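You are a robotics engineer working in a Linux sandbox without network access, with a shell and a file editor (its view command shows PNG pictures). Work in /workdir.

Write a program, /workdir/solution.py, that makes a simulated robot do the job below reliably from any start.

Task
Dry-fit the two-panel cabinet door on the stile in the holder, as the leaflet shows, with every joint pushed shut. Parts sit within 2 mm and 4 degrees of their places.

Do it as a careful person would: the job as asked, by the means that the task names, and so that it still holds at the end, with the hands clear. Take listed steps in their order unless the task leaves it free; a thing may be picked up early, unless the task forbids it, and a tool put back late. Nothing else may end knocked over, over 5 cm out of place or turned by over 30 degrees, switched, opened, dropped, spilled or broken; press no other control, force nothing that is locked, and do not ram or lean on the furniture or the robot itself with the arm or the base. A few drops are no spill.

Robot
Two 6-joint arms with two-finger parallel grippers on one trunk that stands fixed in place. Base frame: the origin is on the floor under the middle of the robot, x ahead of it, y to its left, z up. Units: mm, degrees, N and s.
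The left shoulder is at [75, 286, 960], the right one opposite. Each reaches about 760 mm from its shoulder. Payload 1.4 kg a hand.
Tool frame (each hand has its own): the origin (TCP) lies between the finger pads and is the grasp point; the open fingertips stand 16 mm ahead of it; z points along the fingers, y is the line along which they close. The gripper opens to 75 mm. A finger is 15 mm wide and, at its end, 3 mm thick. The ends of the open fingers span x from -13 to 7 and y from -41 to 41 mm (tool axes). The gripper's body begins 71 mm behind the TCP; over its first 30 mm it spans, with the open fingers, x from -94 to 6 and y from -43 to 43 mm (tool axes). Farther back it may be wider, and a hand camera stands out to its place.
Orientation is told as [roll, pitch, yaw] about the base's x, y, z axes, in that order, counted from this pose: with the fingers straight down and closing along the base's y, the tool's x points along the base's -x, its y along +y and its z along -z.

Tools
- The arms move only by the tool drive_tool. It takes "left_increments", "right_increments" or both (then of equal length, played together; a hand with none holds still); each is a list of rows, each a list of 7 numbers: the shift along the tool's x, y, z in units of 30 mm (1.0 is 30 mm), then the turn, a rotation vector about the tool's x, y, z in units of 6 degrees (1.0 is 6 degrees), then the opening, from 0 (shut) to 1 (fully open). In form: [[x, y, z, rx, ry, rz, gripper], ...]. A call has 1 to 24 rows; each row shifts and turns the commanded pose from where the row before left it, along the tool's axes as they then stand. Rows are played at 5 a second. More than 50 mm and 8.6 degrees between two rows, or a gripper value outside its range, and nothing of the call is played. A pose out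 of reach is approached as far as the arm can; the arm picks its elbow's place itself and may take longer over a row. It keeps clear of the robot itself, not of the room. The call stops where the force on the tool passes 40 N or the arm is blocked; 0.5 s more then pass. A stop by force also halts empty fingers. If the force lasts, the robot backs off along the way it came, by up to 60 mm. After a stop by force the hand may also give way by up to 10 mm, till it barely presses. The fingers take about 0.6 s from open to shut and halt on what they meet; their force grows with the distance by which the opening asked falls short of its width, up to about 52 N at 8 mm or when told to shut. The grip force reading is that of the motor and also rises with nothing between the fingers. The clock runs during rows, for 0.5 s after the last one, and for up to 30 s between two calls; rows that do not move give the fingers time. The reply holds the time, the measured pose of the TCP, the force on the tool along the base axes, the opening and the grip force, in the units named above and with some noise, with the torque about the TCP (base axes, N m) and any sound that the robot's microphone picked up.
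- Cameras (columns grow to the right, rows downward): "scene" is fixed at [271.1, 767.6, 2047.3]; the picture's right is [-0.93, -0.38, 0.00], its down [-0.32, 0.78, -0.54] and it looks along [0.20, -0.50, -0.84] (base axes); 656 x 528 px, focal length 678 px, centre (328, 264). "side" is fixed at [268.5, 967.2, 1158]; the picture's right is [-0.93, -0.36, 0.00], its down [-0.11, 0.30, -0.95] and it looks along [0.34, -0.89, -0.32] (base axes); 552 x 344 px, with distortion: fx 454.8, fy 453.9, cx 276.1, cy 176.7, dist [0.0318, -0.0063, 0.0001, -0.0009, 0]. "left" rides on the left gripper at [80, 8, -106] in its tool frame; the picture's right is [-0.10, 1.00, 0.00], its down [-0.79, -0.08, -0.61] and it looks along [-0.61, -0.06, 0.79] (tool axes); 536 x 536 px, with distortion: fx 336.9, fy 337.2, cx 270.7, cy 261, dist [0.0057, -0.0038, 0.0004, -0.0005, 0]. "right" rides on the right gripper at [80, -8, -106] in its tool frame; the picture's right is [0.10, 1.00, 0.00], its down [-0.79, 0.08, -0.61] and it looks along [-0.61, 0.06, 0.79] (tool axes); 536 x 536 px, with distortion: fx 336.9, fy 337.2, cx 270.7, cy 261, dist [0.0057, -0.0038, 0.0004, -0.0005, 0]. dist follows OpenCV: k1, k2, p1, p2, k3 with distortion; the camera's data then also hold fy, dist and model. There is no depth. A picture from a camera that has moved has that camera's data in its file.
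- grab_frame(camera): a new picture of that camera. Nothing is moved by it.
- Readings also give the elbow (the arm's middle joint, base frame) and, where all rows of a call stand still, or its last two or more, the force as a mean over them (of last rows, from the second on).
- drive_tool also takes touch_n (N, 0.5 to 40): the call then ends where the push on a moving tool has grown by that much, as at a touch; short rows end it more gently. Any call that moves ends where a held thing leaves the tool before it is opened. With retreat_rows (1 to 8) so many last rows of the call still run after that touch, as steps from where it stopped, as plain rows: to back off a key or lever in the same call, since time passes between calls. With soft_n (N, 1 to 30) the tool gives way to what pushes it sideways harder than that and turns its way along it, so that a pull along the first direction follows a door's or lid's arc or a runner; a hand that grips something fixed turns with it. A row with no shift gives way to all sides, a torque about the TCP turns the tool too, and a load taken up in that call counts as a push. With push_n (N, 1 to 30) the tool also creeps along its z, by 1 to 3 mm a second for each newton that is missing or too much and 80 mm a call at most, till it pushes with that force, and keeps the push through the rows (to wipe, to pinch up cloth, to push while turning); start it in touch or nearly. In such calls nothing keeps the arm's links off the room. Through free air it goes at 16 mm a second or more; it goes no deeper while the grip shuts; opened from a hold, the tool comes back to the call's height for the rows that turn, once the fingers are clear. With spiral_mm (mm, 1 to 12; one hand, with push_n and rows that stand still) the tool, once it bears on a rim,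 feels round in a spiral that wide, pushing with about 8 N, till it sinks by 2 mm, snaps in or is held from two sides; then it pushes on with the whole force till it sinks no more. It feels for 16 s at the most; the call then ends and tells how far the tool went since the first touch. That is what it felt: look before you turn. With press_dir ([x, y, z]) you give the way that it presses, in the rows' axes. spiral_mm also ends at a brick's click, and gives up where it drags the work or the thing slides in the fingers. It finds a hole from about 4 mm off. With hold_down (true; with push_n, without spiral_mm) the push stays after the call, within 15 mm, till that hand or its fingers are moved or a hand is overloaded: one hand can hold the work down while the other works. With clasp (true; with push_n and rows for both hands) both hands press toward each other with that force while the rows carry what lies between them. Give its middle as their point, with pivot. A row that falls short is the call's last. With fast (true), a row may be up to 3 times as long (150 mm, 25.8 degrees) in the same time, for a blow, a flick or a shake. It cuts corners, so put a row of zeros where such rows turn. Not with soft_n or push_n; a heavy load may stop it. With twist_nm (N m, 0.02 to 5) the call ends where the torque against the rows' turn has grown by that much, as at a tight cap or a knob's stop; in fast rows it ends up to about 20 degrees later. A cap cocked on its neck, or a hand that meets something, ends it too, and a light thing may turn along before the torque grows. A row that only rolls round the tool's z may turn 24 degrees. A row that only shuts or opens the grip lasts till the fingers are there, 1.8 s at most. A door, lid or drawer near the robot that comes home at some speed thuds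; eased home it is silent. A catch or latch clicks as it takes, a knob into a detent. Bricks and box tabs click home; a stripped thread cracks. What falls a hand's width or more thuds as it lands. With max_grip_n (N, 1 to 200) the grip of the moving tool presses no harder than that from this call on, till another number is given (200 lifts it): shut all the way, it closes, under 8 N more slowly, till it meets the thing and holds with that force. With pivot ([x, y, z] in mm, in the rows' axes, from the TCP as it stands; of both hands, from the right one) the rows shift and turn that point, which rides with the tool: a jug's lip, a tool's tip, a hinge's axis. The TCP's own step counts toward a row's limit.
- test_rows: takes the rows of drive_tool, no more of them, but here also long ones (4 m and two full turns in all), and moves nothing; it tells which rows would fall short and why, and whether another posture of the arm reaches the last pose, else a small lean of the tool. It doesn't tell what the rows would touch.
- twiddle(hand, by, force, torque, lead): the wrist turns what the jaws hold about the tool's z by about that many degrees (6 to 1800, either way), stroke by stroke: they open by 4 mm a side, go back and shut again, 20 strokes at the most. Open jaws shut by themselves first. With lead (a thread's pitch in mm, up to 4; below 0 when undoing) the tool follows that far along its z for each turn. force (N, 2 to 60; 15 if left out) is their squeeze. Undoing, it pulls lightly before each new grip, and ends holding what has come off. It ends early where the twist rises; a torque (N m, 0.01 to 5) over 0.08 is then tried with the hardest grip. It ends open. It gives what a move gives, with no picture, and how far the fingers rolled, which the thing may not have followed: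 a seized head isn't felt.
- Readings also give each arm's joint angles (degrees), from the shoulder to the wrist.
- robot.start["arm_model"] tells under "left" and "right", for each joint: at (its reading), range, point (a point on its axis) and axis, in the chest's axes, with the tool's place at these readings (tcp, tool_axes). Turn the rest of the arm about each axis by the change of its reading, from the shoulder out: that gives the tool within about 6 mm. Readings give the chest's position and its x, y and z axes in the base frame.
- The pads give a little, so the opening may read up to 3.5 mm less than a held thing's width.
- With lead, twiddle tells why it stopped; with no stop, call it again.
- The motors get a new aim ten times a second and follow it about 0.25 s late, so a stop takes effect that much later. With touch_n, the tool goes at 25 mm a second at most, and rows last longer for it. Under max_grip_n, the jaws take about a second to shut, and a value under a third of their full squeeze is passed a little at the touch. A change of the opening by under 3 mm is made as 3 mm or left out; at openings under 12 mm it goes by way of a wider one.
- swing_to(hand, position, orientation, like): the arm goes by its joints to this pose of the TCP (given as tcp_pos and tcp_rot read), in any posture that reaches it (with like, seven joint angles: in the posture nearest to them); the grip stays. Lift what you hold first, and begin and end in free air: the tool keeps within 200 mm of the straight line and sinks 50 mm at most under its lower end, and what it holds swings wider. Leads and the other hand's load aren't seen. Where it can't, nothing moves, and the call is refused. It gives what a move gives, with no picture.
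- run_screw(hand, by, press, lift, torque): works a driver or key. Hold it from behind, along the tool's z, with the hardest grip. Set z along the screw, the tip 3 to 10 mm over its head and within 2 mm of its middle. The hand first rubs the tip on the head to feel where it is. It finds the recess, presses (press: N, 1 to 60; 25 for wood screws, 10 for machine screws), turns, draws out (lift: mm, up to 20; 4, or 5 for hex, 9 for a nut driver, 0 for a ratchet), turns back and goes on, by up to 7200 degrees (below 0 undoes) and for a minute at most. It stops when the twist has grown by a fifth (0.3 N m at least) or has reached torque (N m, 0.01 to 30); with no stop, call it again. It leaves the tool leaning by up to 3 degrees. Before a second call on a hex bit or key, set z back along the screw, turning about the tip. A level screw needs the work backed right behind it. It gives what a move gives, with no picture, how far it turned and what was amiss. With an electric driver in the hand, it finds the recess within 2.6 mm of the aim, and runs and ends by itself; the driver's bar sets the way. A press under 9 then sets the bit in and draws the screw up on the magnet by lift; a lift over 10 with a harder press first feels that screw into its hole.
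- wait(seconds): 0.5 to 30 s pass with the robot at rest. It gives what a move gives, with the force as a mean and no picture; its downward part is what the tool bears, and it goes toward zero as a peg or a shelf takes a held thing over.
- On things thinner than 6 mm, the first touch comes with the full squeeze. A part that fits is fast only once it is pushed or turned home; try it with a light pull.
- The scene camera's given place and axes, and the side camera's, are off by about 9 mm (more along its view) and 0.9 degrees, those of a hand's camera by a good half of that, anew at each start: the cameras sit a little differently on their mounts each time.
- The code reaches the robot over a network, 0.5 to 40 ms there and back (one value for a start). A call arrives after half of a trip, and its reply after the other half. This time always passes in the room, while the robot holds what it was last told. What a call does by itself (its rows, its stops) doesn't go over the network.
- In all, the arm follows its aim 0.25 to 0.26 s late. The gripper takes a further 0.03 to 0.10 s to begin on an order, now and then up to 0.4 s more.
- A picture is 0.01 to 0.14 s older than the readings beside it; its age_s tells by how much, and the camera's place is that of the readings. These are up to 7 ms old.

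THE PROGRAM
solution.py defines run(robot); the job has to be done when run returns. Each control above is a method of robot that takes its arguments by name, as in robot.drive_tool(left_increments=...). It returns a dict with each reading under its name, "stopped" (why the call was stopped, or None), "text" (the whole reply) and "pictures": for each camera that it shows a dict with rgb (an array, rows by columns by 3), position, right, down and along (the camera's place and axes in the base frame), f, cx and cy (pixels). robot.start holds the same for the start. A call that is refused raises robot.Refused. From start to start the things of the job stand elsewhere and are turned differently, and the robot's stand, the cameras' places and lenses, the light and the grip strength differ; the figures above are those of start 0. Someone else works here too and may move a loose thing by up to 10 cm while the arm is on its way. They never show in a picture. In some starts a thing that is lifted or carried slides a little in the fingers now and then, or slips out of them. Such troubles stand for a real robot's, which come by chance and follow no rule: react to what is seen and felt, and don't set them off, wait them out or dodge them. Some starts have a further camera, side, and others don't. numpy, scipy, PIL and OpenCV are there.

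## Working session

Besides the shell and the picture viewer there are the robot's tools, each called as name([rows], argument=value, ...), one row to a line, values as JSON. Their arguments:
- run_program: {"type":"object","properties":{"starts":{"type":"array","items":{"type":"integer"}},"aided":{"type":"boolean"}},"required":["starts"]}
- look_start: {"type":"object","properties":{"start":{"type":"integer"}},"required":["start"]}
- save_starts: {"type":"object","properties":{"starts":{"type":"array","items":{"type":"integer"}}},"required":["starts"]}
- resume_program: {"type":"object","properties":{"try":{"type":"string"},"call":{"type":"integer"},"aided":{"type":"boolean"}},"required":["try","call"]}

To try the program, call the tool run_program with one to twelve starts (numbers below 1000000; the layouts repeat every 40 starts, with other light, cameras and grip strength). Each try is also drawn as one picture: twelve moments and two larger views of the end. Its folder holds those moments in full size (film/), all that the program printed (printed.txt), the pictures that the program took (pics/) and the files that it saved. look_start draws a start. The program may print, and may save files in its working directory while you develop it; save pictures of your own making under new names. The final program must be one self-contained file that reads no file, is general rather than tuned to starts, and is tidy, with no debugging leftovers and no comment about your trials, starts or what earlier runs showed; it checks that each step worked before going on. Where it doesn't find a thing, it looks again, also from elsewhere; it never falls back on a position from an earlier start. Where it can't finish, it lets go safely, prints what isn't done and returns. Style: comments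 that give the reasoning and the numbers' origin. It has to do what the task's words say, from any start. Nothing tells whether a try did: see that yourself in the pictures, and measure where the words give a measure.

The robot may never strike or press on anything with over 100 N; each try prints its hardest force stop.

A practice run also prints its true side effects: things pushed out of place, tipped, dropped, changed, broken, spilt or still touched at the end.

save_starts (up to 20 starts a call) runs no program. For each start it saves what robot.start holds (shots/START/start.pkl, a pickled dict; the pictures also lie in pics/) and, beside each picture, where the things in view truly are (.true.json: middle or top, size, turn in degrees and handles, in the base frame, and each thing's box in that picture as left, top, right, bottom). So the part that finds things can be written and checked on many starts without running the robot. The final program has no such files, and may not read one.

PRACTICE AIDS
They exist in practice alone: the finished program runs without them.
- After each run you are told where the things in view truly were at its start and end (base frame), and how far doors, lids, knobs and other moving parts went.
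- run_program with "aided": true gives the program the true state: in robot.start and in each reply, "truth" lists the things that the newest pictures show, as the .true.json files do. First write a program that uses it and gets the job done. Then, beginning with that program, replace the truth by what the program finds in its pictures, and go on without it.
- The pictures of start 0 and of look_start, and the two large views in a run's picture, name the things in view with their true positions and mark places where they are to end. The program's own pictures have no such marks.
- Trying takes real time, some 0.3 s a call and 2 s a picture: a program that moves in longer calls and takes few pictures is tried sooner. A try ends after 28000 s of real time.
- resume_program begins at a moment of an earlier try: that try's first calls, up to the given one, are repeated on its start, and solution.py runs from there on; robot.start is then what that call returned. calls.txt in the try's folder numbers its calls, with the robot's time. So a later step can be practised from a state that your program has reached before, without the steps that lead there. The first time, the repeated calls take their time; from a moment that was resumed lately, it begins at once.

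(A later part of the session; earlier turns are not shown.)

View /workdir/dev/m.png

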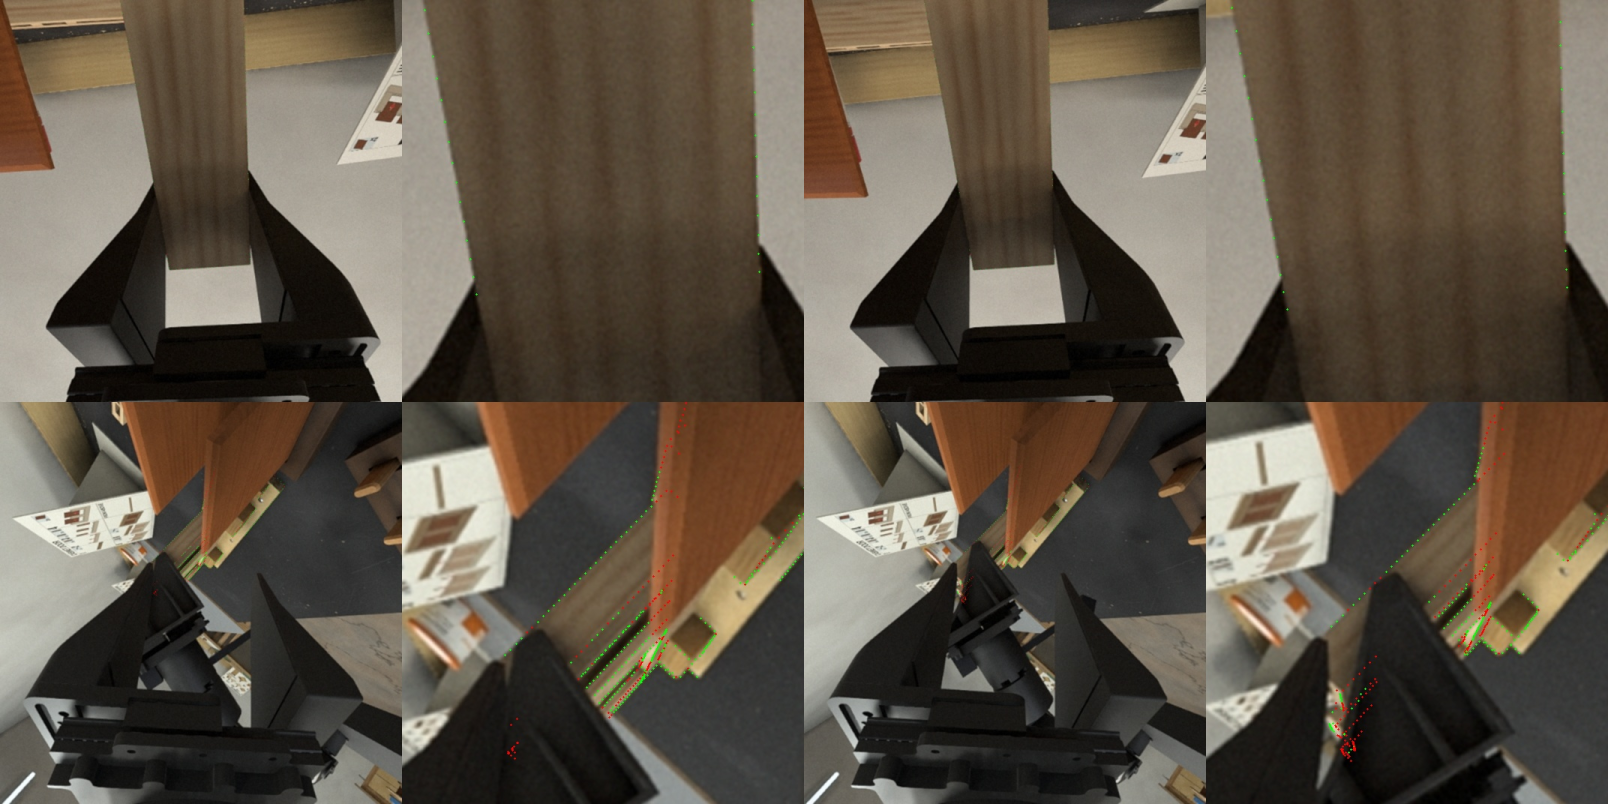

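```bash
cd /workdir; wc -l src/*; cat src/0_header.txt; cat src/g_cell.py
```

```text
     8 src/0_header.txt
   100 src/a_geometry.py
   183 src/b_shapes.py
   248 src/c_vision.py
   159 src/d_hand.py
   301 src/e_arm.py
   207 src/f_parts.py
   397 src/g_cell.py
   238 src/h_plan.py
   364 src/i_skills.py
   584 src/j_fitting.py
   427 src/k_finding.py
   147 src/l_job.py
  3363 total
"""Dry-fits a two-panel cabinet door on the stile in the holder, in the leaflet's six steps.

The parts are found by laying the edges of their known shapes onto the pictures. The same fit
tells where the hands truly are, since their readings are off by millimetres and degrees. Each
part is taken, passed to the other hand if need be, lined up under both hand cameras, pushed home
and measured. After a setback the bench is surveyed again and the step goes on from what is seen.
"""



# ---------------------------------------------------------------------------
# The work cell: what is known of the things, looking at them, and getting past them
# ---------------------------------------------------------------------------

SOFT = 0.5                              # less support than this: not seen where it was expected
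GOOD = 0.68                             # with more support, no better place is looked for
ASKEW = 2.5                             # a rail that leans by more degrees has to be set upright
MIDDLE = np.array([575.0, 0])           # of where a holder can be that both arms reach
# Where an arm waits: beside its shoulder or, if it would there hide the bench, farther back.
PARKS = np.array([(-85, 0, 88, 80, 90, 0), (-140, 40, 50, 80, 90, 0)], float)


def tipped(T, axis, angle, centre=None):
    """Tool poses turned about an axis through their pinch, or through another centre."""
    R = exp6(np.concatenate([0 * axis * angle, axis * angle], -1))[..., :3, :3]
    centre = apply(T, PINCH) if centre is None else centre
    return pose(R, centre - (R @ centre[..., None])[..., 0]) @ T


def squared(grasp):
    """The nearest grasp at which both pads lie flat on the part."""
    closing = grasp[:3, 1]
    axis = EYE[np.abs(closing).argmax()] * np.sign(closing[np.abs(closing).argmax()])
    grasp = tipped(grasp, unit(np.cross(closing, axis)), angle_between(closing, axis))
    return shift(*-axis * (axis @ grasp[:3, 3])) @ grasp


@functools.lru_cache(maxsize=8)
def zones(x, y, tall):
    """The room that the arms keep out of, for a holder at x and y."""
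    # The robot's own trunk, other people's benches on both sides, odds and ends along the back.
    boxes = [((-150, -460, 0), (160, 460, 850)), ((x + 300, y - 650, 0), (x + 900, y + 650, 1500))] + [
        ((x - 300, y + side * 650, 0), (x + 500, y + side * 1400, 930)) for side in (-1, 1)]
    if tall:    # the leaflet stands behind the holder; the panels' stand may be nearer
        boxes += [((x + near, y - 650, 0), (x + 300, y + 650, top)) for near, top in ((40, 1010), (-100, 890))]
    return [Body("zone", block_shape(2 * half), shift(*middle))
            for middle, half in (bounds(corners(*box)) for box in boxes)]


class Cell:
    def __init__(self, robot):
        self.robot, self.bodies = robot, []
        self.left, self.right = self.arms = [Arm(robot, name) for name in ("left", "right")]
        self.left.other, self.right.other = self.right, self.left
        self.rng = np.random.default_rng(1)
        self.holder, self.door = None, []       # door: the parts that are in their seats
        self.seats = []
        self.scene = None                       # the scene camera's pose, once known
        self.setbacks = 0                       # at the present step
        self.missing = kit()                    # groups of bodies whose place is not known
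        self.mirages = []                       # names and places of finds that may have been false
        self.displaced = {}                     # where things stood that have to be put back
        eye = np.array(robot.start["pictures"]["scene"]["position"], float)
        sights = unit(np.column_stack(grid(range(350, 801, 50), range(-550, 551, 50), [TABLE])) - eye)
        for arm in self.arms:
            balls = arm.balls(PARKS[0]) - eye
            hidden = (norm(balls) ** 2 - (sights @ balls.T) ** 2 < (ARM_RADII + 10) ** 2).any(1)
            arm.parked = PARKS[int(hidden.mean() > 0.02)]

    @property
    def centre(self):
        return self.holder.T[:2, 3] if self.holder else MIDDLE

    @property
    def fixed(self):
        return [self.holder, *self.door] if self.holder else []

    def group(self, body):
        """A body by itself, or a tray followed by all that stands in it."""
        tray = body.carrier or body
        return [tray] + [other for other in self.bodies if other.carrier is tray]

    def leaders(self):
        return [body for body in self.bodies if not body.carrier and body not in self.fixed]

    def lose(self, body):
        group = self.group(body)
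        group[0].examined, group[0].jammed = False, 0
        for bodies in (self.bodies, self.door):
            bodies[:] = [other for other in bodies if other not in group]
        self.missing.append(group)

    def open_seats(self):
        return [seat for seat in self.seats if seat.part not in self.door]

    def seat(self, seat, part, flip):
        """From now on the part counts as a piece of the door, with the axes of its seat."""
        seat.part, part.T, part.examined = part, seat.snap(part.T @ inv(flip)), True
        self.door.append(part)

    def hand_with(self, part):
        return next((arm for arm in self.arms if arm.held is part), None)

    # -- looking

    def picture(self, camera):
        view = View(self.robot.grab_frame(camera=camera)["pictures"][camera])
        view.screens = [arm.screen() for arm in self.arms]
        if camera == "scene":
            view.screens += TRUNK + self.left.link_screens() + self.right.link_screens()
        return view

    def view(self, arm):
        view = self.picture(arm.name)
        view.T = arm.tool() @ arm.mount
        return view

    def look(self, arms, freedoms=(), reach=12, views=None, least=SOFT, widths=(1,)):
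        """Fits the hand cameras, and what the freedoms set free, to new pictures.

        While the fit is not good, the vital freedoms are widened by the next of the `widths`.
        Nothing is changed unless their bodies were found, or are out of sight.
        """
        views = views or [self.view(arm) for arm in arms]
        freed = [body for freedom in freedoms for body in freedom.members]
        vital, trials = [freedom.members for freedom in freedoms if freedom.vital], []
        for width in widths:
            cameras = [Freedom([view] + [arm.held] * bool(arm.held), view.T, arm.camera_doubt())
                       for arm, view in zip(arms, views)]
            widened = [Freedom(f.members, f.frame, f.spread * (width if f.vital else 1)) for f in freedoms]
            fit = Fit(views, list(dict.fromkeys(self.fixed + freed)), self.bodies, widened + cameras,
                      reach * width ** 0.8)
            worst = min([fit.support()[0] * (fit.support()[1] > 8)] + [
                share for share, length in map(fit.support, vital) if length > 5])
            trials.append((fit.evidence(None) - 5 * np.log(width), worst, fit, fit.x, cameras))
            fit.place(0 * fit.x)
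            if worst > GOOD:
                break
        _, worst, fit, x, cameras = max(trials, key=lambda trial: (trial[1] > least, trial[0]))
        fit.found = worst > least
        if not fit.found:
            return fit
        fit.place(x)
        for arm, view, camera in zip(arms, views, cameras):
            share, length = fit.support(self.fixed, view)
            if share > 0.6 and length > 60:
                arm.learn(view.T, fit.covariance(camera))
            arm.fix(view.T)
        for arm in self.arms:
            if arm.held:
                arm.grasp = inv(arm.held.T) @ arm.tool() if arm.held in freed else arm.grasp
        return fit

    def locate(self, arms, freedoms, reach=12, least=SOFT):
        """A look that has to succeed."""
        fit = self.look(arms, freedoms, reach, None, least, (1, 2, 4))
        if not fit.found:
            raise Setback(f"the {freedoms[0].members[0].name} is not where it should be")
        return fit.views

    def resting(self, body, mm):
        """A loose thing can slide on the bench; so can a tray, with all that stands in it."""
        group = self.group(body)
        return Freedom(group, pose(EYE, group[0].T[:3, 3]), [mm, mm, 0.4, 0.3, 0.3, mm / 3])

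    def loose(self, body, mm):
        """As above; besides, a part in a tray has 1.5 mm of play, and leans by up to 6 degrees."""
        return [self.resting(body, mm)] + [
            Freedom([part], part.T @ shift(z=8 - part.shape.half[2]),
                    [1, 0.4, 0.3, min(mm / 2, 4), 0.3, 0.3], vital=part is body)
            for part in self.group(body)[1:] if part is body or part.shape is PANEL]

    def lean(self, rail):
        """Of a rail on its tenon, in degrees toward the robot."""
        return log6(inv(self.door[0].T) @ rail.part.T @ inv(rail.offset))[3]

    def set_lean(self, rail, lean):
        rail.part.T = self.door[0].T @ about(22.5 * Z, rx(lean)) @ rail.offset

    def rocking(self):
        """The freedoms of the door so far, once the play in it is set back to its middle.

        It has about 1 mm along the holder. The rails right themselves, unless the panels' weight
        keeps them leaning.
        """
        seated = [seat for seat in self.seats if seat.part in self.door]
        rails = [seat for seat in seated if seat.part.name == "rail"]
        offsets = [inv(seat.T) @ seat.snap(seat.part.T) for seat in seated]
        offsets[0] = offsets[0] @ shift(np.clip((inv(self.holder.T) @ self.door[0].T)[0, 3], -1.2, 1.2))
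        leans = {rail: self.lean(rail) for rail in rails if abs(self.lean(rail)) > ASKEW}
        for seat, offset in zip(seated, offsets):
            seat.part.T = seat.T @ offset
            if seat in leans:
                self.set_lean(seat, leans[seat])
        freedoms = [Freedom(list(self.door), self.holder.T @ shift(z=-22.5),
                            [0.6, 0.25, 0.3, 0.4, 0.1, 0.08], vital=False)]
        groups = [[seat.part for seat in seated if seat is rail or seat.rails == [rail]]
                  for rail in rails] + [[seat.part] for seat in seated if len(seat.rails) > 1]
        for group in groups:
            foot = self.door[0].T @ shift((inv(self.door[0].T) @ group[0].T)[0, 3], 0, 22.5)
            freedoms.append(Freedom(group, foot, [0.5, 0.3, 0, 1.0, 0, 35 / group[0].shape.half[0]],
                                    vital=False))
        if groups:
            freedoms.append(Freedom(sum(groups, []), self.door[0].T @ shift(z=22.5), [0, 0, 0, 2, 0, 0]))
        return freedoms

    @staticmethod
    def in_jaws(arm, mm=2.5, degrees=5.0):
        """A gripped part can slide along the pads and turn about the line of closing."""
        arm.grasp = squared(arm.grasp)
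        arm.carry()
        return Freedom([arm.held], arm.tool() @ shift(*PINCH), [mm, 0.4, mm, 0.8, degrees, 0.8])

    # -- getting about

    def obstacles(self, *but):
        """While something tall is missing, all the room that it might take up is kept out of."""
        tall = any(body.shape is LEAFLET or body.shape is PANEL and body.carrier
                   for group in self.missing for body in group)
        return [body for body in self.bodies if body not in but] + zones(*self.centre, tall)

    def gaps(self, arm, q, opening=None, but=()):
        """How far the arm, and what it holds, stays clear of all else in these postures."""
        balls, other = arm.balls(q, opening), arm.other.balls()
        things = self.obstacles(arm.held, *but)
        gap = np.minimum(body_gap(balls, ARM_RADII, things),
                         ball_gap(balls, ARM_RADII, other, ARM_RADII))
        if arm.held:
            kind = arm.held.kind
            part = apply(arm.tool(q) @ inv(arm.grasp), kind.balls)
            own = slice(len(HAND_BALLS), None)
            gap = np.minimum.reduce([
                gap, body_gap(part, kind.radii, things), ball_gap(part, kind.radii, other, ARM_RADII),
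                ball_gap(part, kind.radii, balls[..., own, :], ARM_RADII[own])])
        return gap

    def route(self, arm, goal):
        """The shortest clear way over a few likely stops; its legs are only checked when needed."""
        ends = np.array([arm.q, goal])
        tools, end_gaps = arm.tool(ends), self.gaps(arm, ends)

        def clear(q):
            # The soft arm strays by about 10 mm on the way; near the ends less room must do.
            away = norm(arm.tool(q)[:, None, :3, 3] - tools[:, :3, 3])
            needed = np.minimum((end_gaps - 2 + 0.25 * away).min(1), 20 if arm.sightings else 45)
            return self.gaps(arm, q) > needed

        stops = [shift(back, 0, up) @ tools @ shift(z=out) for back, up, out in
                 ((0, 50, 0), (0, 0, -60), (-40, 110, 0), (-90, 60, 0), (-90, 190, 0))]
        stops, leeway = arm.solve(np.vstack(stops))
        stops = stops[leeway > 2]
        for count in (0, 60, 200):
            share = self.rng.uniform(size=(count, 6))
            extra = ends[0] + share * (ends[1] - ends[0]) + self.rng.normal(size=(count, 6)) * 22
            nodes = np.clip(np.vstack([stops, extra - (0, 15, 0, 0, 0, 0)]), LOW + 4, HIGH - 4)
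            nodes[:, 2] = np.maximum(nodes[:, 2], 22)
            nodes = np.vstack([ends, nodes[clear(nodes)]]) if len(nodes) else ends
            length = norm((nodes[:, None] - nodes) * (8, 8, 6, 4, 3, 2)) + 30
            checked = set()
            for _ in range(150):
                total, before = dijkstra(length, indices=1, return_predecessors=True)
                if np.isinf(total[0]):
                    break
                way = [0]
                while way[-1] != 1:
                    way.append(before[way[-1]])
                for a, b in set(zip(way, way[1:])) - checked:
                    leg = np.linspace(nodes[a], nodes[b], int(length[a, b] / 18) + 2)[1:-1]
                    if not clear(leg).all():
                        length[a, b] = length[b, a] = np.inf
                        break
                    checked.add((a, b))
                else:
                    return list(nodes[way[1:]])
        raise NoWay(f"the {arm.name} arm finds no clear way")

    def travel(self, arm, T):
        arm.local = np.eye(4)
        arm.carry()
        goal, leeway = arm.solve(T)
        if leeway < -3:
            raise NoWay(f"the {arm.name} arm does not reach")
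        arm.through(self.route(arm, np.clip(goal, LOW, HIGH)), 24 if arm.held else 32, free=True)

    def shut(self, arm):
        """Shuts an empty hand, where nothing can get between its fingers."""
        if self.gaps(arm, arm.q, 0) < 4:
            self.park(arm)
        arm.jaws(0)
        if arm.width > 4:
            arm.jaws(arm.width + 16)
            raise Setback(f"something is between the {arm.name} fingers")

    def park(self, arm):
        if norm(arm.q - arm.parked) > 12:
            arm.local = np.eye(4)
            self.travel(arm, arm.tool(arm.parked))

    def watch(self, arm, points, avoid=(), across=(), fresh=(), dips=(8, 22, 36, 50, 65),
              ranges=(190, 260, 340)):
        """Takes the arm's camera to where it sees the points, off the other arm's postures `avoid`.

        A line of sight at right angles to the ways `across` is preferred, and a posture unlike the
        postures `fresh`.
        """
        middle = points.mean(0)
        heading, dip, spin, far = grid(range(-100, 101, 20), dips, range(-90, 91, 45), ranges)
        # The fingers fill the picture's lower half, so the points go 16 degrees above its middle.
        sight = rz(heading) @ ry(dip)
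        upside_down = np.array([[0, 0, 1], [1, 0, 0], [0, 1, 0]])
        cameras = pose(sight @ upside_down @ rz(spin) @ rx(-16),
                       middle - far[:, None] * sight[..., 0])
        q, leeway = arm.solve(cameras @ inv(arm.mount))
        cost = far / 200 + np.abs(spin) / 400 + norm(q - arm.q) / 400
        for way in across:
            cost += 1.5 * np.abs(sight[..., 0] @ way)
        for posture in fresh:
            cost += 3 * np.exp(-(norm(q - posture) / 60) ** 2)
        index = np.flatnonzero(leeway > 10)
        index = index[self.gaps(arm, q[index]) > (22 if arm.sightings else 55)]
        other, screens = arm.other, [arm.other.screen()]
        walls = [body for body in self.fixed if not overlaps(points, [body])]
        for posture in avoid:
            index = index[ball_gap(arm.balls(q[index]), ARM_RADII, *other.laden(posture, OPEN)) > 30]
            screens = [Body("hand", screens[0].shape, other.tool(posture))]
        local = apply(inv(cameras), points)
        slope = local[..., :2] / np.maximum(local[..., 2:], 1)
        seen = (np.abs(slope) < 0.72).all(2) & (slope[..., 1] < -0.05)
        index = index[np.argsort((cost - 5 * seen.mean(1))[index])][:120]
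        for i in index:
            seen[i] &= first_hit(cameras[i, :3, 3], points, screens + walls) > 1
        for i in index[np.argsort((cost - 5 * seen.mean(1))[index])][:15:3]:
            with contextlib.suppress(NoWay):
                return self.travel(arm, cameras[i] @ inv(arm.mount))
        raise NoWay(f"the {arm.name} arm finds no place to look from")

    def attend(self, arm, poses, points, swaying=False):
        """Brings the arm to the first of its poses, with the other hand watching from the side.

        Where something `swaying` has to be met, what counts most is to see across the door.
        Returns a function that sends the other hand to watch again, if it finds a way.
        """
        # The robot also keeps the aims of a hard push clear of the other arm.
        q, _ = arm.solve(np.array(poses))
        pushing = q[-1] + arm.lead(q[-1], -Z * min(35, LONGEST_LEAD / arm.give(q[-1])))
        sight = (poses[0] @ arm.mount)[:3, 2]
        watch = functools.partial(self.watch, arm.other, points, [pushing, (pushing + q[-1]) / 2, *q],
                                  across=[2 * X, sight / 2] if swaying else [sight])

        def watch_again(**wishes):
            with contextlib.suppress(NoWay):
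                watch(**wishes)

        try:
            watch()
            self.travel(arm, poses[0])
        except NoWay as e:
            say('NOWAY', e)
            with contextlib.suppress(NoWay):
                self.park(arm.other)
            self.travel(arm, poses[0])
            watch_again()
        return watch_again

    # -- the cameras on the hands

    def find_fingers(self, arm):
        """Locates the camera on its mount from the fingertips, seen dark against the wall."""
        for pitch, heading in ((78, -10), (88, -35), (70, 10), (95, 0)):
            self.travel(arm, pose(rz(heading * arm.side) @ ry(-pitch) @ DOWN,
                                  (450, 300 * arm.side, 1120)))
            mounts = []
            for opening in (45, OPEN):
                arm.jaws(opening)
                mounts.append(mount_from_tips(self.picture(arm.name), arm.side, opening))
            if np.abs(log6(inv(mounts[0]) @ mounts[1])).max() < 1.5:
                arm.mount, arm.mounted = mounts[1], True
                return
        raise Setback(f"the {arm.name} camera does not show its fingertips")


def mount_from_tips(view, side, width):
    """The camera's pose in the tool's frame that puts both fingertips where the picture has them."""
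    view.T = nominal = camera_mount(side)
    tips = np.array([(FINGERTIP + width / 2 * Y) * (1, sign, 1) for sign in (-1, 1)])
    seen = []
    for tip in tips:
        # A window round the tip, enlarged five times and turned so that the tip points up.
        at, beside = view.project(np.array([tip, tip + Y]))
        right = unit(beside - at)
        up = np.array([right[1], -right[0]])
        v, u = np.mgrid[-45:45:0.2, -45:45:0.2]
        where = (at + u[..., None] * right - v[..., None] * up).astype(np.float32)
        grey = cv2.remap(view.channels[..., 0], where, None, cv2.INTER_CUBIC)
        dark = grey < (np.percentile(grey, 3) + np.percentile(grey, 60)) / 2
        top = np.argmax(dark.any(1))
        seen.append(where[top, int(np.flatnonzero(dark[top:top + 7].any(0)).mean()) if dark.any()
                          else 0])

    def misses(x):
        view.T = nominal @ exp6([*x[:3], 0, 0, x[3]])
        return np.append((view.project(tips) - seen).ravel(), x[3] / 5)

    misses(least_squares(misses, np.zeros(4)).x)
    return view.T
```

```bash
cd /workdir; cat src/i_skills.py
```

```text
# ---------------------------------------------------------------------------
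# Taking a part, and passing it from hand to hand
# ---------------------------------------------------------------------------

PINCHING = 6                            # a grip (N) that lifts a part but lets it follow its guides
TIPS = np.array([0, 0, 14.0])           # the point of the shut fingers that pushes things along


def clamp(arm, part, width):
    """Shuts the jaws and, if they close on the part, notes how it must now lie between them."""
    before = part.T
    arm.jaws(0)
    if not -4.5 < arm.width - width < 2.5:
        raise Setback(f"the jaws did not close on the {part.name}")
    arm.other.held, part.carrier, part.examined, part.jammed = None, None, False, 0
    arm.held, arm.grasp, arm.gripped, arm.failures = part, squared(inv(before) @ arm.tool()), width, 0


def glance(cell, arm):
    """The hand's own camera mostly tells well enough how a part lies in its jaws."""
    fit = cell.look([arm], [cell.in_jaws(arm)], 20)
    arm.held.examined = fit.support([arm.held])[0] > GOOD


def check_grip(cell, arm):
    """The other hand looks at a held part from the side, as it may have slid far in the jaws."""
    part, results = arm.held, []
    with contextlib.suppress(NoWay):
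        gap = cell.gaps(arm, arm.q)
        arm.move(shift(-25 * (8 < gap < 40), 0, 40 * (gap < 40)) @ arm.tool())
    with contextlib.suppress(NoWay):
        cell.watch(arm.other, apply(part.T, part.shape.vertices), across=arm.tool()[:3, ::2].T,
                   ranges=(260, 340, 420))
    views, grasp = [cell.view(hand) for hand in cell.arms], arm.grasp
    for x, z, angle in zip(*grid(*[(0, -30, 30)] * 3)):
        arm.grasp = tipped(grasp, grasp[:3, 1], angle) @ shift(x, 0, z)
        if (np.abs(apply(arm.grasp, PINCH)) < part.shape.half + 10).all():
            fit = Fit(views, [part], cell.bodies, [cell.in_jaws(arm, 12, 12)]
                      + [in_space(view, 1.5, 0.4) for view in views], 45)
            wrong = part.kind.lopsided and groove_contrast(cell, views, part) < -PLAIN_TO_SEE
            results.append((fit.evidence([part]), inv(part.T @ TWIST if wrong else part.T) @ arm.tool()))
            good = fit.support()[0] > GOOD + 0.1
            fit.place(0 * fit.x)
            if good:
                break
    arm.grasp = max(results, key=lambda result: result[0], default=(0, grasp))[1]
    say('check grip', np.array([e for e, _ in results]), log6(inv(grasp) @ arm.grasp))
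    part.examined = cell.look(cell.arms, [cell.in_jaws(arm)], 12, views).found
    if not part.examined:
        arm.grasp = grasp
        arm.carry()


def close_in(cell, arm, goal, approach, freedoms, least=0.38):
    """Brings the fingers to a goal in two stages, each after a look; trays show only faintly."""
    for stop, mm, reach in ((approach - 21, 8, 30), (0, 2, 10)):
        cell.locate([arm], freedoms(mm), reach, least)
        off = log6(inv(goal()) @ arm.tool())[:3]
        if norm(off[:2]) > 3:
            arm.move(goal() @ shift(z=off[2]))
        arm.settle(goal() @ shift(z=-stop))


def reach_for(cell, arm, part, grasp, approach):
    """Brings the open jaws round a loose part."""
    def goal():
        return approach.pose(arm, part.T, grasp)

    cell.park(arm.other)
    arm.jaws(approach.opening(grasp.width))
    cell.travel(arm, goal() @ shift(z=-grasp.approach))
    cell.group(part)[0].examined = False        # until the close look has borne it out
    close_in(cell, arm, goal, grasp.approach, lambda mm: cell.loose(part, mm))
    cell.group(part)[0].examined = True


def take(cell, plan, part):
    arm, grasp = plan.arm, plan.grasp
    reach_for(cell, arm, part, grasp, plan.approach)
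    lift = shift(z=max(part.kind.lift, part.jammed))
    lifted = lift @ plan.approach.pose(arm, part.T, grasp)
    if part.jammed and part.shape is PANEL:     # gripped hard, it would bind and lift the rails
        arm.jaws(0, PINCHING)
        arm.move(lifted, speed=5)
        part.T = lift @ part.T
    clamp(arm, part, grasp.width)
    say('clamped', arm.width, log6(inv(grasp.T) @ arm.grasp))
    arm.move(lifted)
    glance(cell, arm)
    say('lifted', part.examined, part.T[:3, 3], part.T[:3, 0], part.T[:3, 2], [t for t in true(cell, part.name) if norm(t[0] - part.T[:3, 3]) < 60])


def hand_over(cell, plan, part):
    giver, taker, taken = plan.arm, plan.arm.other, plan.taken
    if ball_gap(giver.balls(giver.solve(plan.meeting @ giver.grasp)[0]), ARM_RADII,
                taker.balls(), ARM_RADII) < 60:
        cell.park(taker)
    cell.travel(giver, plan.meeting @ giver.grasp)
    taker.jaws(min(taken.width + 16, OPEN))
    cell.travel(taker, part.T @ taken.T @ shift(z=-taken.approach))
    close_in(cell, taker, lambda: part.T @ taken.T, taken.approach,
             lambda mm: [in_space(part, mm, mm / 2)], 0.56)
    clamp(taker, part, taken.width)
    draw_back(giver, part)
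    glance(cell, taker)


def put_down(cell, arm):
    """Lays the held part on a free spot of the bench, as flat as the grasp allows."""
    part, count = arm.held, 3000
    R = (rz(cell.rng.uniform(0, 360, count)) @ rx(15 * cell.rng.integers(24, size=count))
         @ ry(90 * cell.rng.integers(4, size=count)))
    places = cell.holder.T[:3, 3] + cell.rng.uniform((-190, -500, 0), (100, 500, 0), (count, 3))
    places[:, 2] = TABLE + np.abs(R[:, 2]) @ part.shape.half
    T = pose(R, places)
    q, leeway = arm.solve(np.array([T, shift(z=30) @ T]) @ arm.grasp)
    i = np.flatnonzero(leeway.min(0) > 5)
    room = body_gap(apply(T[i], part.kind.balls), part.kind.radii, cell.obstacles(part), bench=False)
    gap = body_gap(arm.balls(q[0, i], arm.width + 14), ARM_RADII, cell.obstacles(part))
    cost = places[i, 2] / 5 - room / 20 + cramp(np.minimum(gap, room - 8), leeway.min(0)[i])
    if not np.isfinite(cost).any():
        raise Setback(f"there is no room to put the {part.name} down")
    goal = T[i[cost.argmin()]] @ arm.grasp
    cell.park(arm.other)
    cell.travel(arm, shift(z=30) @ goal)
    arm.move(shift(z=-2) @ goal, speed=4)
    arm.held, part.examined = None, False
    arm.relax()
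    draw_back(arm, part)


def draw_back(arm, part):
    arm.jaws(arm.width + 15)
    arm.retreat(arm.tool() @ shift(z=-part.kind.way_out(arm.grasp) - 3))


def rakes(cell, part):
    """Ways to hook a finger behind a stile's nearer end and to draw that toward the shoulder.

    Each has a cost, the arm, its opening and its poses, and the stile's new place: pushed at its
    end, it turns about a point 75 mm beyond its middle. With the jaws open, the hand gets farther.
    """
    middle, outline = part.T[:3, 3], apply(part.T, STILE.vertices) - part.T[:3, 3]
    # The holder stays put, the stand can be pushed back, and the door's own parts may be nudged.
    others = [body for body in cell.bodies if body.shape in (BLOCK, LEAFLET)]
    heading, dip, roll, depth, clear = grid(range(-40, 41, 10), (34, 40, 46, 54, 63, 75),
                                            range(-120, 121, 30), (8, 13), (3, 6, 9, 13))
    for (opening, end, length), arm in itertools.product(((0, 160, 65), (40, 171, 45), (50, 171, 45)), cell.arms):
        sight, along = middle - (60, 300 * arm.side, 0), unit(part.T[:3, 0] * (1, 1, 0))
        along, away = (way * np.sign(way @ sight) for way in (along, np.cross(Z, along)))
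        edge = middle - end * along + away * (outline @ away).max() + Z * outline[:, 2].max()
        turned = about(middle + 75 * along, rz(np.linspace(0, length / 5, 4) * np.cross(along, away)[2])) @ part.T
        room = body_gap(apply(turned, part.kind.balls), part.kind.radii, others, bench=False)
        R = rz(np.arctan2(away[1], away[0]) / DEG + heading) @ ry(dip - 90) @ DOWN @ rz(roll)
        slope = np.arctan2(-R[:, 2, 2], R[:, :, 2] @ away)      # of the fingers, across the stile
        behind = depth / np.tan(slope) + clear / np.sin(slope)
        T = (pose(R, edge + np.outer(behind, away) - np.outer(depth, Z) - R @ TIPS)
             @ shift(y=-opening / 2 * np.sign(R[:, :, 1] @ (away + Z))))
        path = pose(EYE, np.outer(np.linspace(0, -length, 5), away))[:, None] @ T
        cost = (strain(arm, np.array([T @ shift(z=-45), T @ shift(z=-20), T]), opening, cell.obstacles())
                + strain(arm, path[::2], opening, cell.obstacles(part)) + behind / 40 - depth / 12)
        if np.isfinite(cost).any() and room.min() >= min(room[0] - 2, 5):
            yield cost.min() + opening / 40, arm, opening, path[:, cost.argmin()], turned[-1]


def rake(cell, part):
    """A stile that no hand gets in line with is drawn nearer, and turned to point at the robot."""
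    if not (options := list(itertools.islice(rakes(cell, part), 2))):
        raise NoWay("no hand gets behind the stile")
    _, arm, opening, path, place = min(options, key=lambda option: option[0])
    say('rake %.1f' % _, arm.name, opening, log6(part.T), log6(path[0]), true(cell, 'stile'))
    hands, way = inv(part.T) @ path, unit((path[-1] - path[0])[:3, 3])
    cell.park(arm.other)
    cell.shut(arm)
    arm.jaws(opening)
    cell.travel(arm, path[0] @ shift(z=-45))
    part.examined = False
    close_in(cell, arm, lambda: part.T @ hands[0], 45, lambda mm: cell.loose(part, mm))
    say('hooked', (arm.tool() - part.T @ hands[0])[:3, 3], arm.force, true(cell, 'stile'))
    for stand in [body for body in cell.bodies if body.shape is STAND]:
        cell.displaced.setdefault(stand, stand.T)
    arm.through(list(arm.solve(part.T @ hands)[0]), 6, point=TIPS, force=0.7 * (way - Z))
    say('raked', (arm.tool() - part.T @ hands[-1])[:3, 3], arm.force)
    arm.retreat(shift(*6 * (Z - way)) @ arm.tool() @ shift(z=-45))
    part.T = place
    cell.park(arm)
    cell.lose(part)                     # it may also have tipped over


# ---------------------------------------------------------------------------
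# Sliding the stand round where no hand gets in line with its panels, and back again
# ---------------------------------------------------------------------------

GRIP_RADIUS = 75.0      # of the stand's friction on the bench: 50 if spread evenly, 90 at the corners
IN_PLACE = 0.85         # of the 50 mm and 30 degrees that the stand may end out of place
# Grips on a panel's upright edges, deep enough to hold when they come at a slant.
HANDLES = np.array([flip @ T for flip in HALF_TURNS[:2] for T, _, _ in
                    grips(1, [(42, 0, z) for z in (0, 30, 58)], fan(-X, 1, (-6, -20, -35)), 3)])


class Stroke:
    """A push with the shut fingertips along `way` at a spot on the stand's side, in the stand's frame.

    The stand turns about a fixed pivot through the poses `path`, and the hand turns with it.
    """

    def __init__(self, spot, way, length):
        self.spot, self.way, self.length, lever = spot, way, length, np.cross(spot, way)[2]
        pivot, angle = np.cross(Z, way) * GRIP_RADIUS ** 2 / lever, length * lever / (GRIP_RADIUS ** 2 + lever ** 2)
        self.path = about(pivot, rz(np.linspace(0, angle / DEG, 5)))

    def short_of(self, hand):
        return shift(*-22 * self.way) @ hand

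    def choose_hand(self, cell, stand):
        """The cost of this push, with the arm and the hand's pose that are best for it."""
        group = cell.group(stand)
        others, places = cell.obstacles(*group), stand.T @ self.path
        heading, dip, roll = grid(np.arctan2(self.way[1], self.way[0]) / DEG + np.arange(-45, 46, 15),
                                  (25, 35, 45, 60, 75), range(-90, 91, 45))
        R = rz(heading) @ ry(dip - 90) @ DOWN @ rz(roll)
        hands = pose(R, self.spot - R @ TIPS)
        start = stand.T @ self.short_of(hands)
        pushing = np.array([*(places[::2, None] @ hands), places[-1] @ hands @ shift(z=-40)])
        costs = [strain(arm, np.array([start @ shift(z=-40), start]), 0, others + group)
                 + strain(arm, pushing, 0, others) for arm in cell.arms]
        arm, hand = np.unravel_index(np.argmin(costs), np.shape(costs))
        return np.min(costs) if slides_freely(places, others) else np.inf, cell.arms[arm], hands[hand]

    def play(self, cell, stand, arm, hand):
        cell.park(arm.other)
        cell.shut(arm)
        cell.travel(arm, stand.T @ self.short_of(hand) @ shift(z=-40))
        stand.examined = False
        close_in(cell, arm, lambda: stand.T @ self.short_of(hand), 40, lambda mm: cell.loose(stand, mm))
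        places = stand.T @ self.path
        # It takes about 1 N to slide the empty stand.
        arm.through(list(arm.solve(places @ hand)[0]), 6, point=TIPS, force=places[2, :3, :3] @ self.way)
        slide_to(cell, stand, places[-1])
        say('stroke', self.length, log6(stand.T), log6(inv(stand.T @ hand) @ arm.tool()))
        arm.retreat(shift(*-8 * stand.T[:3, :3] @ self.way) @ arm.tool() @ shift(z=-35))


STROKES = [Stroke(STAND.half * (side * EYE[axis] + end * EYE[1 - axis]) + 4 * Z, rz(slant) @ EYE[axis] * -side,
                  length) for axis, side, end, slant, length in itertools.product(
                      (0, 1), (-1, 1), (-0.8, -0.5, -0.2, 0.2, 0.5, 0.8), (-15, 0, 15), (15, 25, 38, 52, 70))]


def displacement(home, T):
    way = log6(inv(home) @ T)
    return np.maximum(norm(way[..., :2]) / 50, np.abs((way[..., 5] + 90) % 180 - 90) / 30)


def stand_room(places, others):
    rim = np.column_stack(grid(np.linspace(-65, 65, 6), np.linspace(-40, 40, 4), [0]))
    return body_gap(apply(places, rim), np.full(len(rim), 12), others, bench=False)


def slides_freely(places, others):
    room = stand_room(places, others)
    return room.min() >= min(room[0], 6)


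def slide_to(cell, stand, T):
    """Notes that the stand has slid to about T; it has to be looked at again."""
    level = pose(rz(np.arctan2(T[1, 0], T[0, 0]) / DEG), (*T[:2, 3], stand.T[2, 3]))
    motion, stand.examined = level @ inv(stand.T), False
    for body in cell.group(stand):
        body.T = motion @ body.T


def plan_drag(cell, stand, home):
    """An arm, a panel and a handle on it, the slant at which that is reached, and the stand's new place."""
    group = cell.group(stand)
    others, slants = cell.obstacles(*group), np.arange(-60, 61, 7.5)
    x, y, angle = cell.rng.normal((-18, 0, 0), (26, 20, 30), (1500, 3)).T
    places = shift(x, y) @ home @ pose(rz(angle))
    places = places[stand_room(places, others) > 8]
    handles = np.array([inv(stand.T) @ upward(panel.T) @ HANDLES for panel in group[1:]])
    held = {arm: strain(arm, places[None, :, None, None] @ handles, 26, others) for arm in cell.arms}
    # A place is good if all panels are easy to take there, and it is near the old one, or else one
    # push away from the robot brings the stand back.
    pushed = displacement(home, places[:, None] @ np.array([stroke.path[-1] for stroke in STROKES]))
    pushed[places[:, 0, :3] @ np.array([stroke.way for stroke in STROKES]).T < 0.6] = np.inf
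    out = displacement(home, places)
    worth = np.minimum(*held.values()).min(2).sum(1) + np.where(
        out < IN_PLACE - 0.05, 0.2 * out, 0.3 + 0.1 * out + np.maximum(pushed.min(1) - 0.5, 0))
    options = []
    for arm in cell.arms:
        first = tipped(stand.T @ handles, Z, slants[:, None, None, None])
        costs = (strain(arm, np.array([first, first @ shift(z=-42)]), 48, cell.obstacles())
                 + (slants[:, None, None] / 90) ** 2 + HANDLES[:, 2, 3] / 600)      # high up, it tips
        for s, p, h in np.argwhere(np.isfinite(costs)):
            way = log6(inv(first[s, p, h]) @ places @ handles[p, h])
            total = costs[s, p, h] + worth + held[arm][:, p, h] / 2 + norm(way * (1, 1, 1, 2, 2, 2)) / 800
            options += [(total[n], arm, p, h, slants[s], first[s, p, h], way[n]) for n in cheapest(total, 6)]
    for cost, arm, p, h, slant, first, way in sorted(options, key=lambda option: option[0])[:300]:
        path = first @ exp6(np.linspace(0, way, 5))
        swept = np.vstack([tipped(stand.T @ handles[p, h], Z, np.linspace(0, slant, 4)[:, None]), path])
        if slides_freely(swept @ inv(handles[p, h]), others) and np.isfinite(strain(arm, path[:, None], 6, others)):
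            say('drag %.2f' % cost, arm.name, p, log6(HANDLES[h]), slant, log6(inv(home) @ path[-1] @ inv(handles[p, h])))
            return arm, group[1 + p], HANDLES[h], slant, path[-1] @ inv(handles[p, h])
    raise NoWay("the stand cannot be slid round")


def bring_round(cell, stand):
    """Pinches a panel's edge at a slant, which turns the stand into line, and drags it by that."""
    arm, panel, handle, slant, place = plan_drag(cell, stand, cell.displaced.setdefault(stand, stand.T))

    def goal():
        return tipped(upward(panel.T) @ handle, Z, slant)

    cell.park(arm.other)
    arm.jaws(48)
    cell.travel(arm, goal() @ shift(z=-42))
    stand.examined = False
    close_in(cell, arm, goal, 42, lambda mm: cell.loose(panel, mm))
    grip = inv(stand.T) @ upward(panel.T) @ handle
    for opening in (30, 22, 14, 0):
        arm.jaws(opening)
        say('pinch', arm.width, arm.force)
    if abs(arm.width - 5) > 3:
        raise Setback("the jaws did not close on the panel")
    try:
        way = (place @ grip - arm.tool())[:3, 3] * (1, 1, 0)
        arm.move(place @ grip, speed=6, force=way / max(norm(way), 15) * 2)     # 2 N slide it
        arm.relax()
    finally:
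        slide_to(cell, stand, arm.tool() @ inv(grip))
    say('dragged', log6(inv(place) @ stand.T), arm.force)
    arm.jaws(26)
    arm.retreat(arm.tool() @ shift(z=-42))


def push_toward(cell, stand, home):
    """Plays the stroke that leaves the stand nearest to its place."""
    best, choice = np.inf, None
    for stroke in STROKES:
        left = displacement(home, stand.T @ stroke.path[-1]) + stroke.length / 300
        if left < min(best, displacement(home, stand.T)):
            cost, arm, hand = stroke.choose_hand(cell, stand)
            if left + cost / 2 < best:
                best, choice = left + cost / 2, (stroke, arm, hand)
    if not choice:
        raise NoWay("no hand reaches where the stand has to be pushed")
    stroke, arm, hand = choice
    say('poke', '%.2f' % best, arm.name, stroke.length, stroke.way, stroke.spot, log6(hand))
    stroke.play(cell, stand, arm, hand)


def put_back(cell):
    for stand, home in cell.displaced.items():
        for _ in range(5):
            survey(cell)
            if stand not in cell.bodies:
                raise Setback("the stand is not found")
            say('put back', '%.2f' % displacement(home, stand.T), log6(inv(home) @ stand.T))
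            if displacement(home, stand.T) < IN_PLACE + 0.04 * cell.setbacks:
                break
            push_toward(cell, stand, home)
        else:
            raise Setback("the stand does not go back to its place")
```

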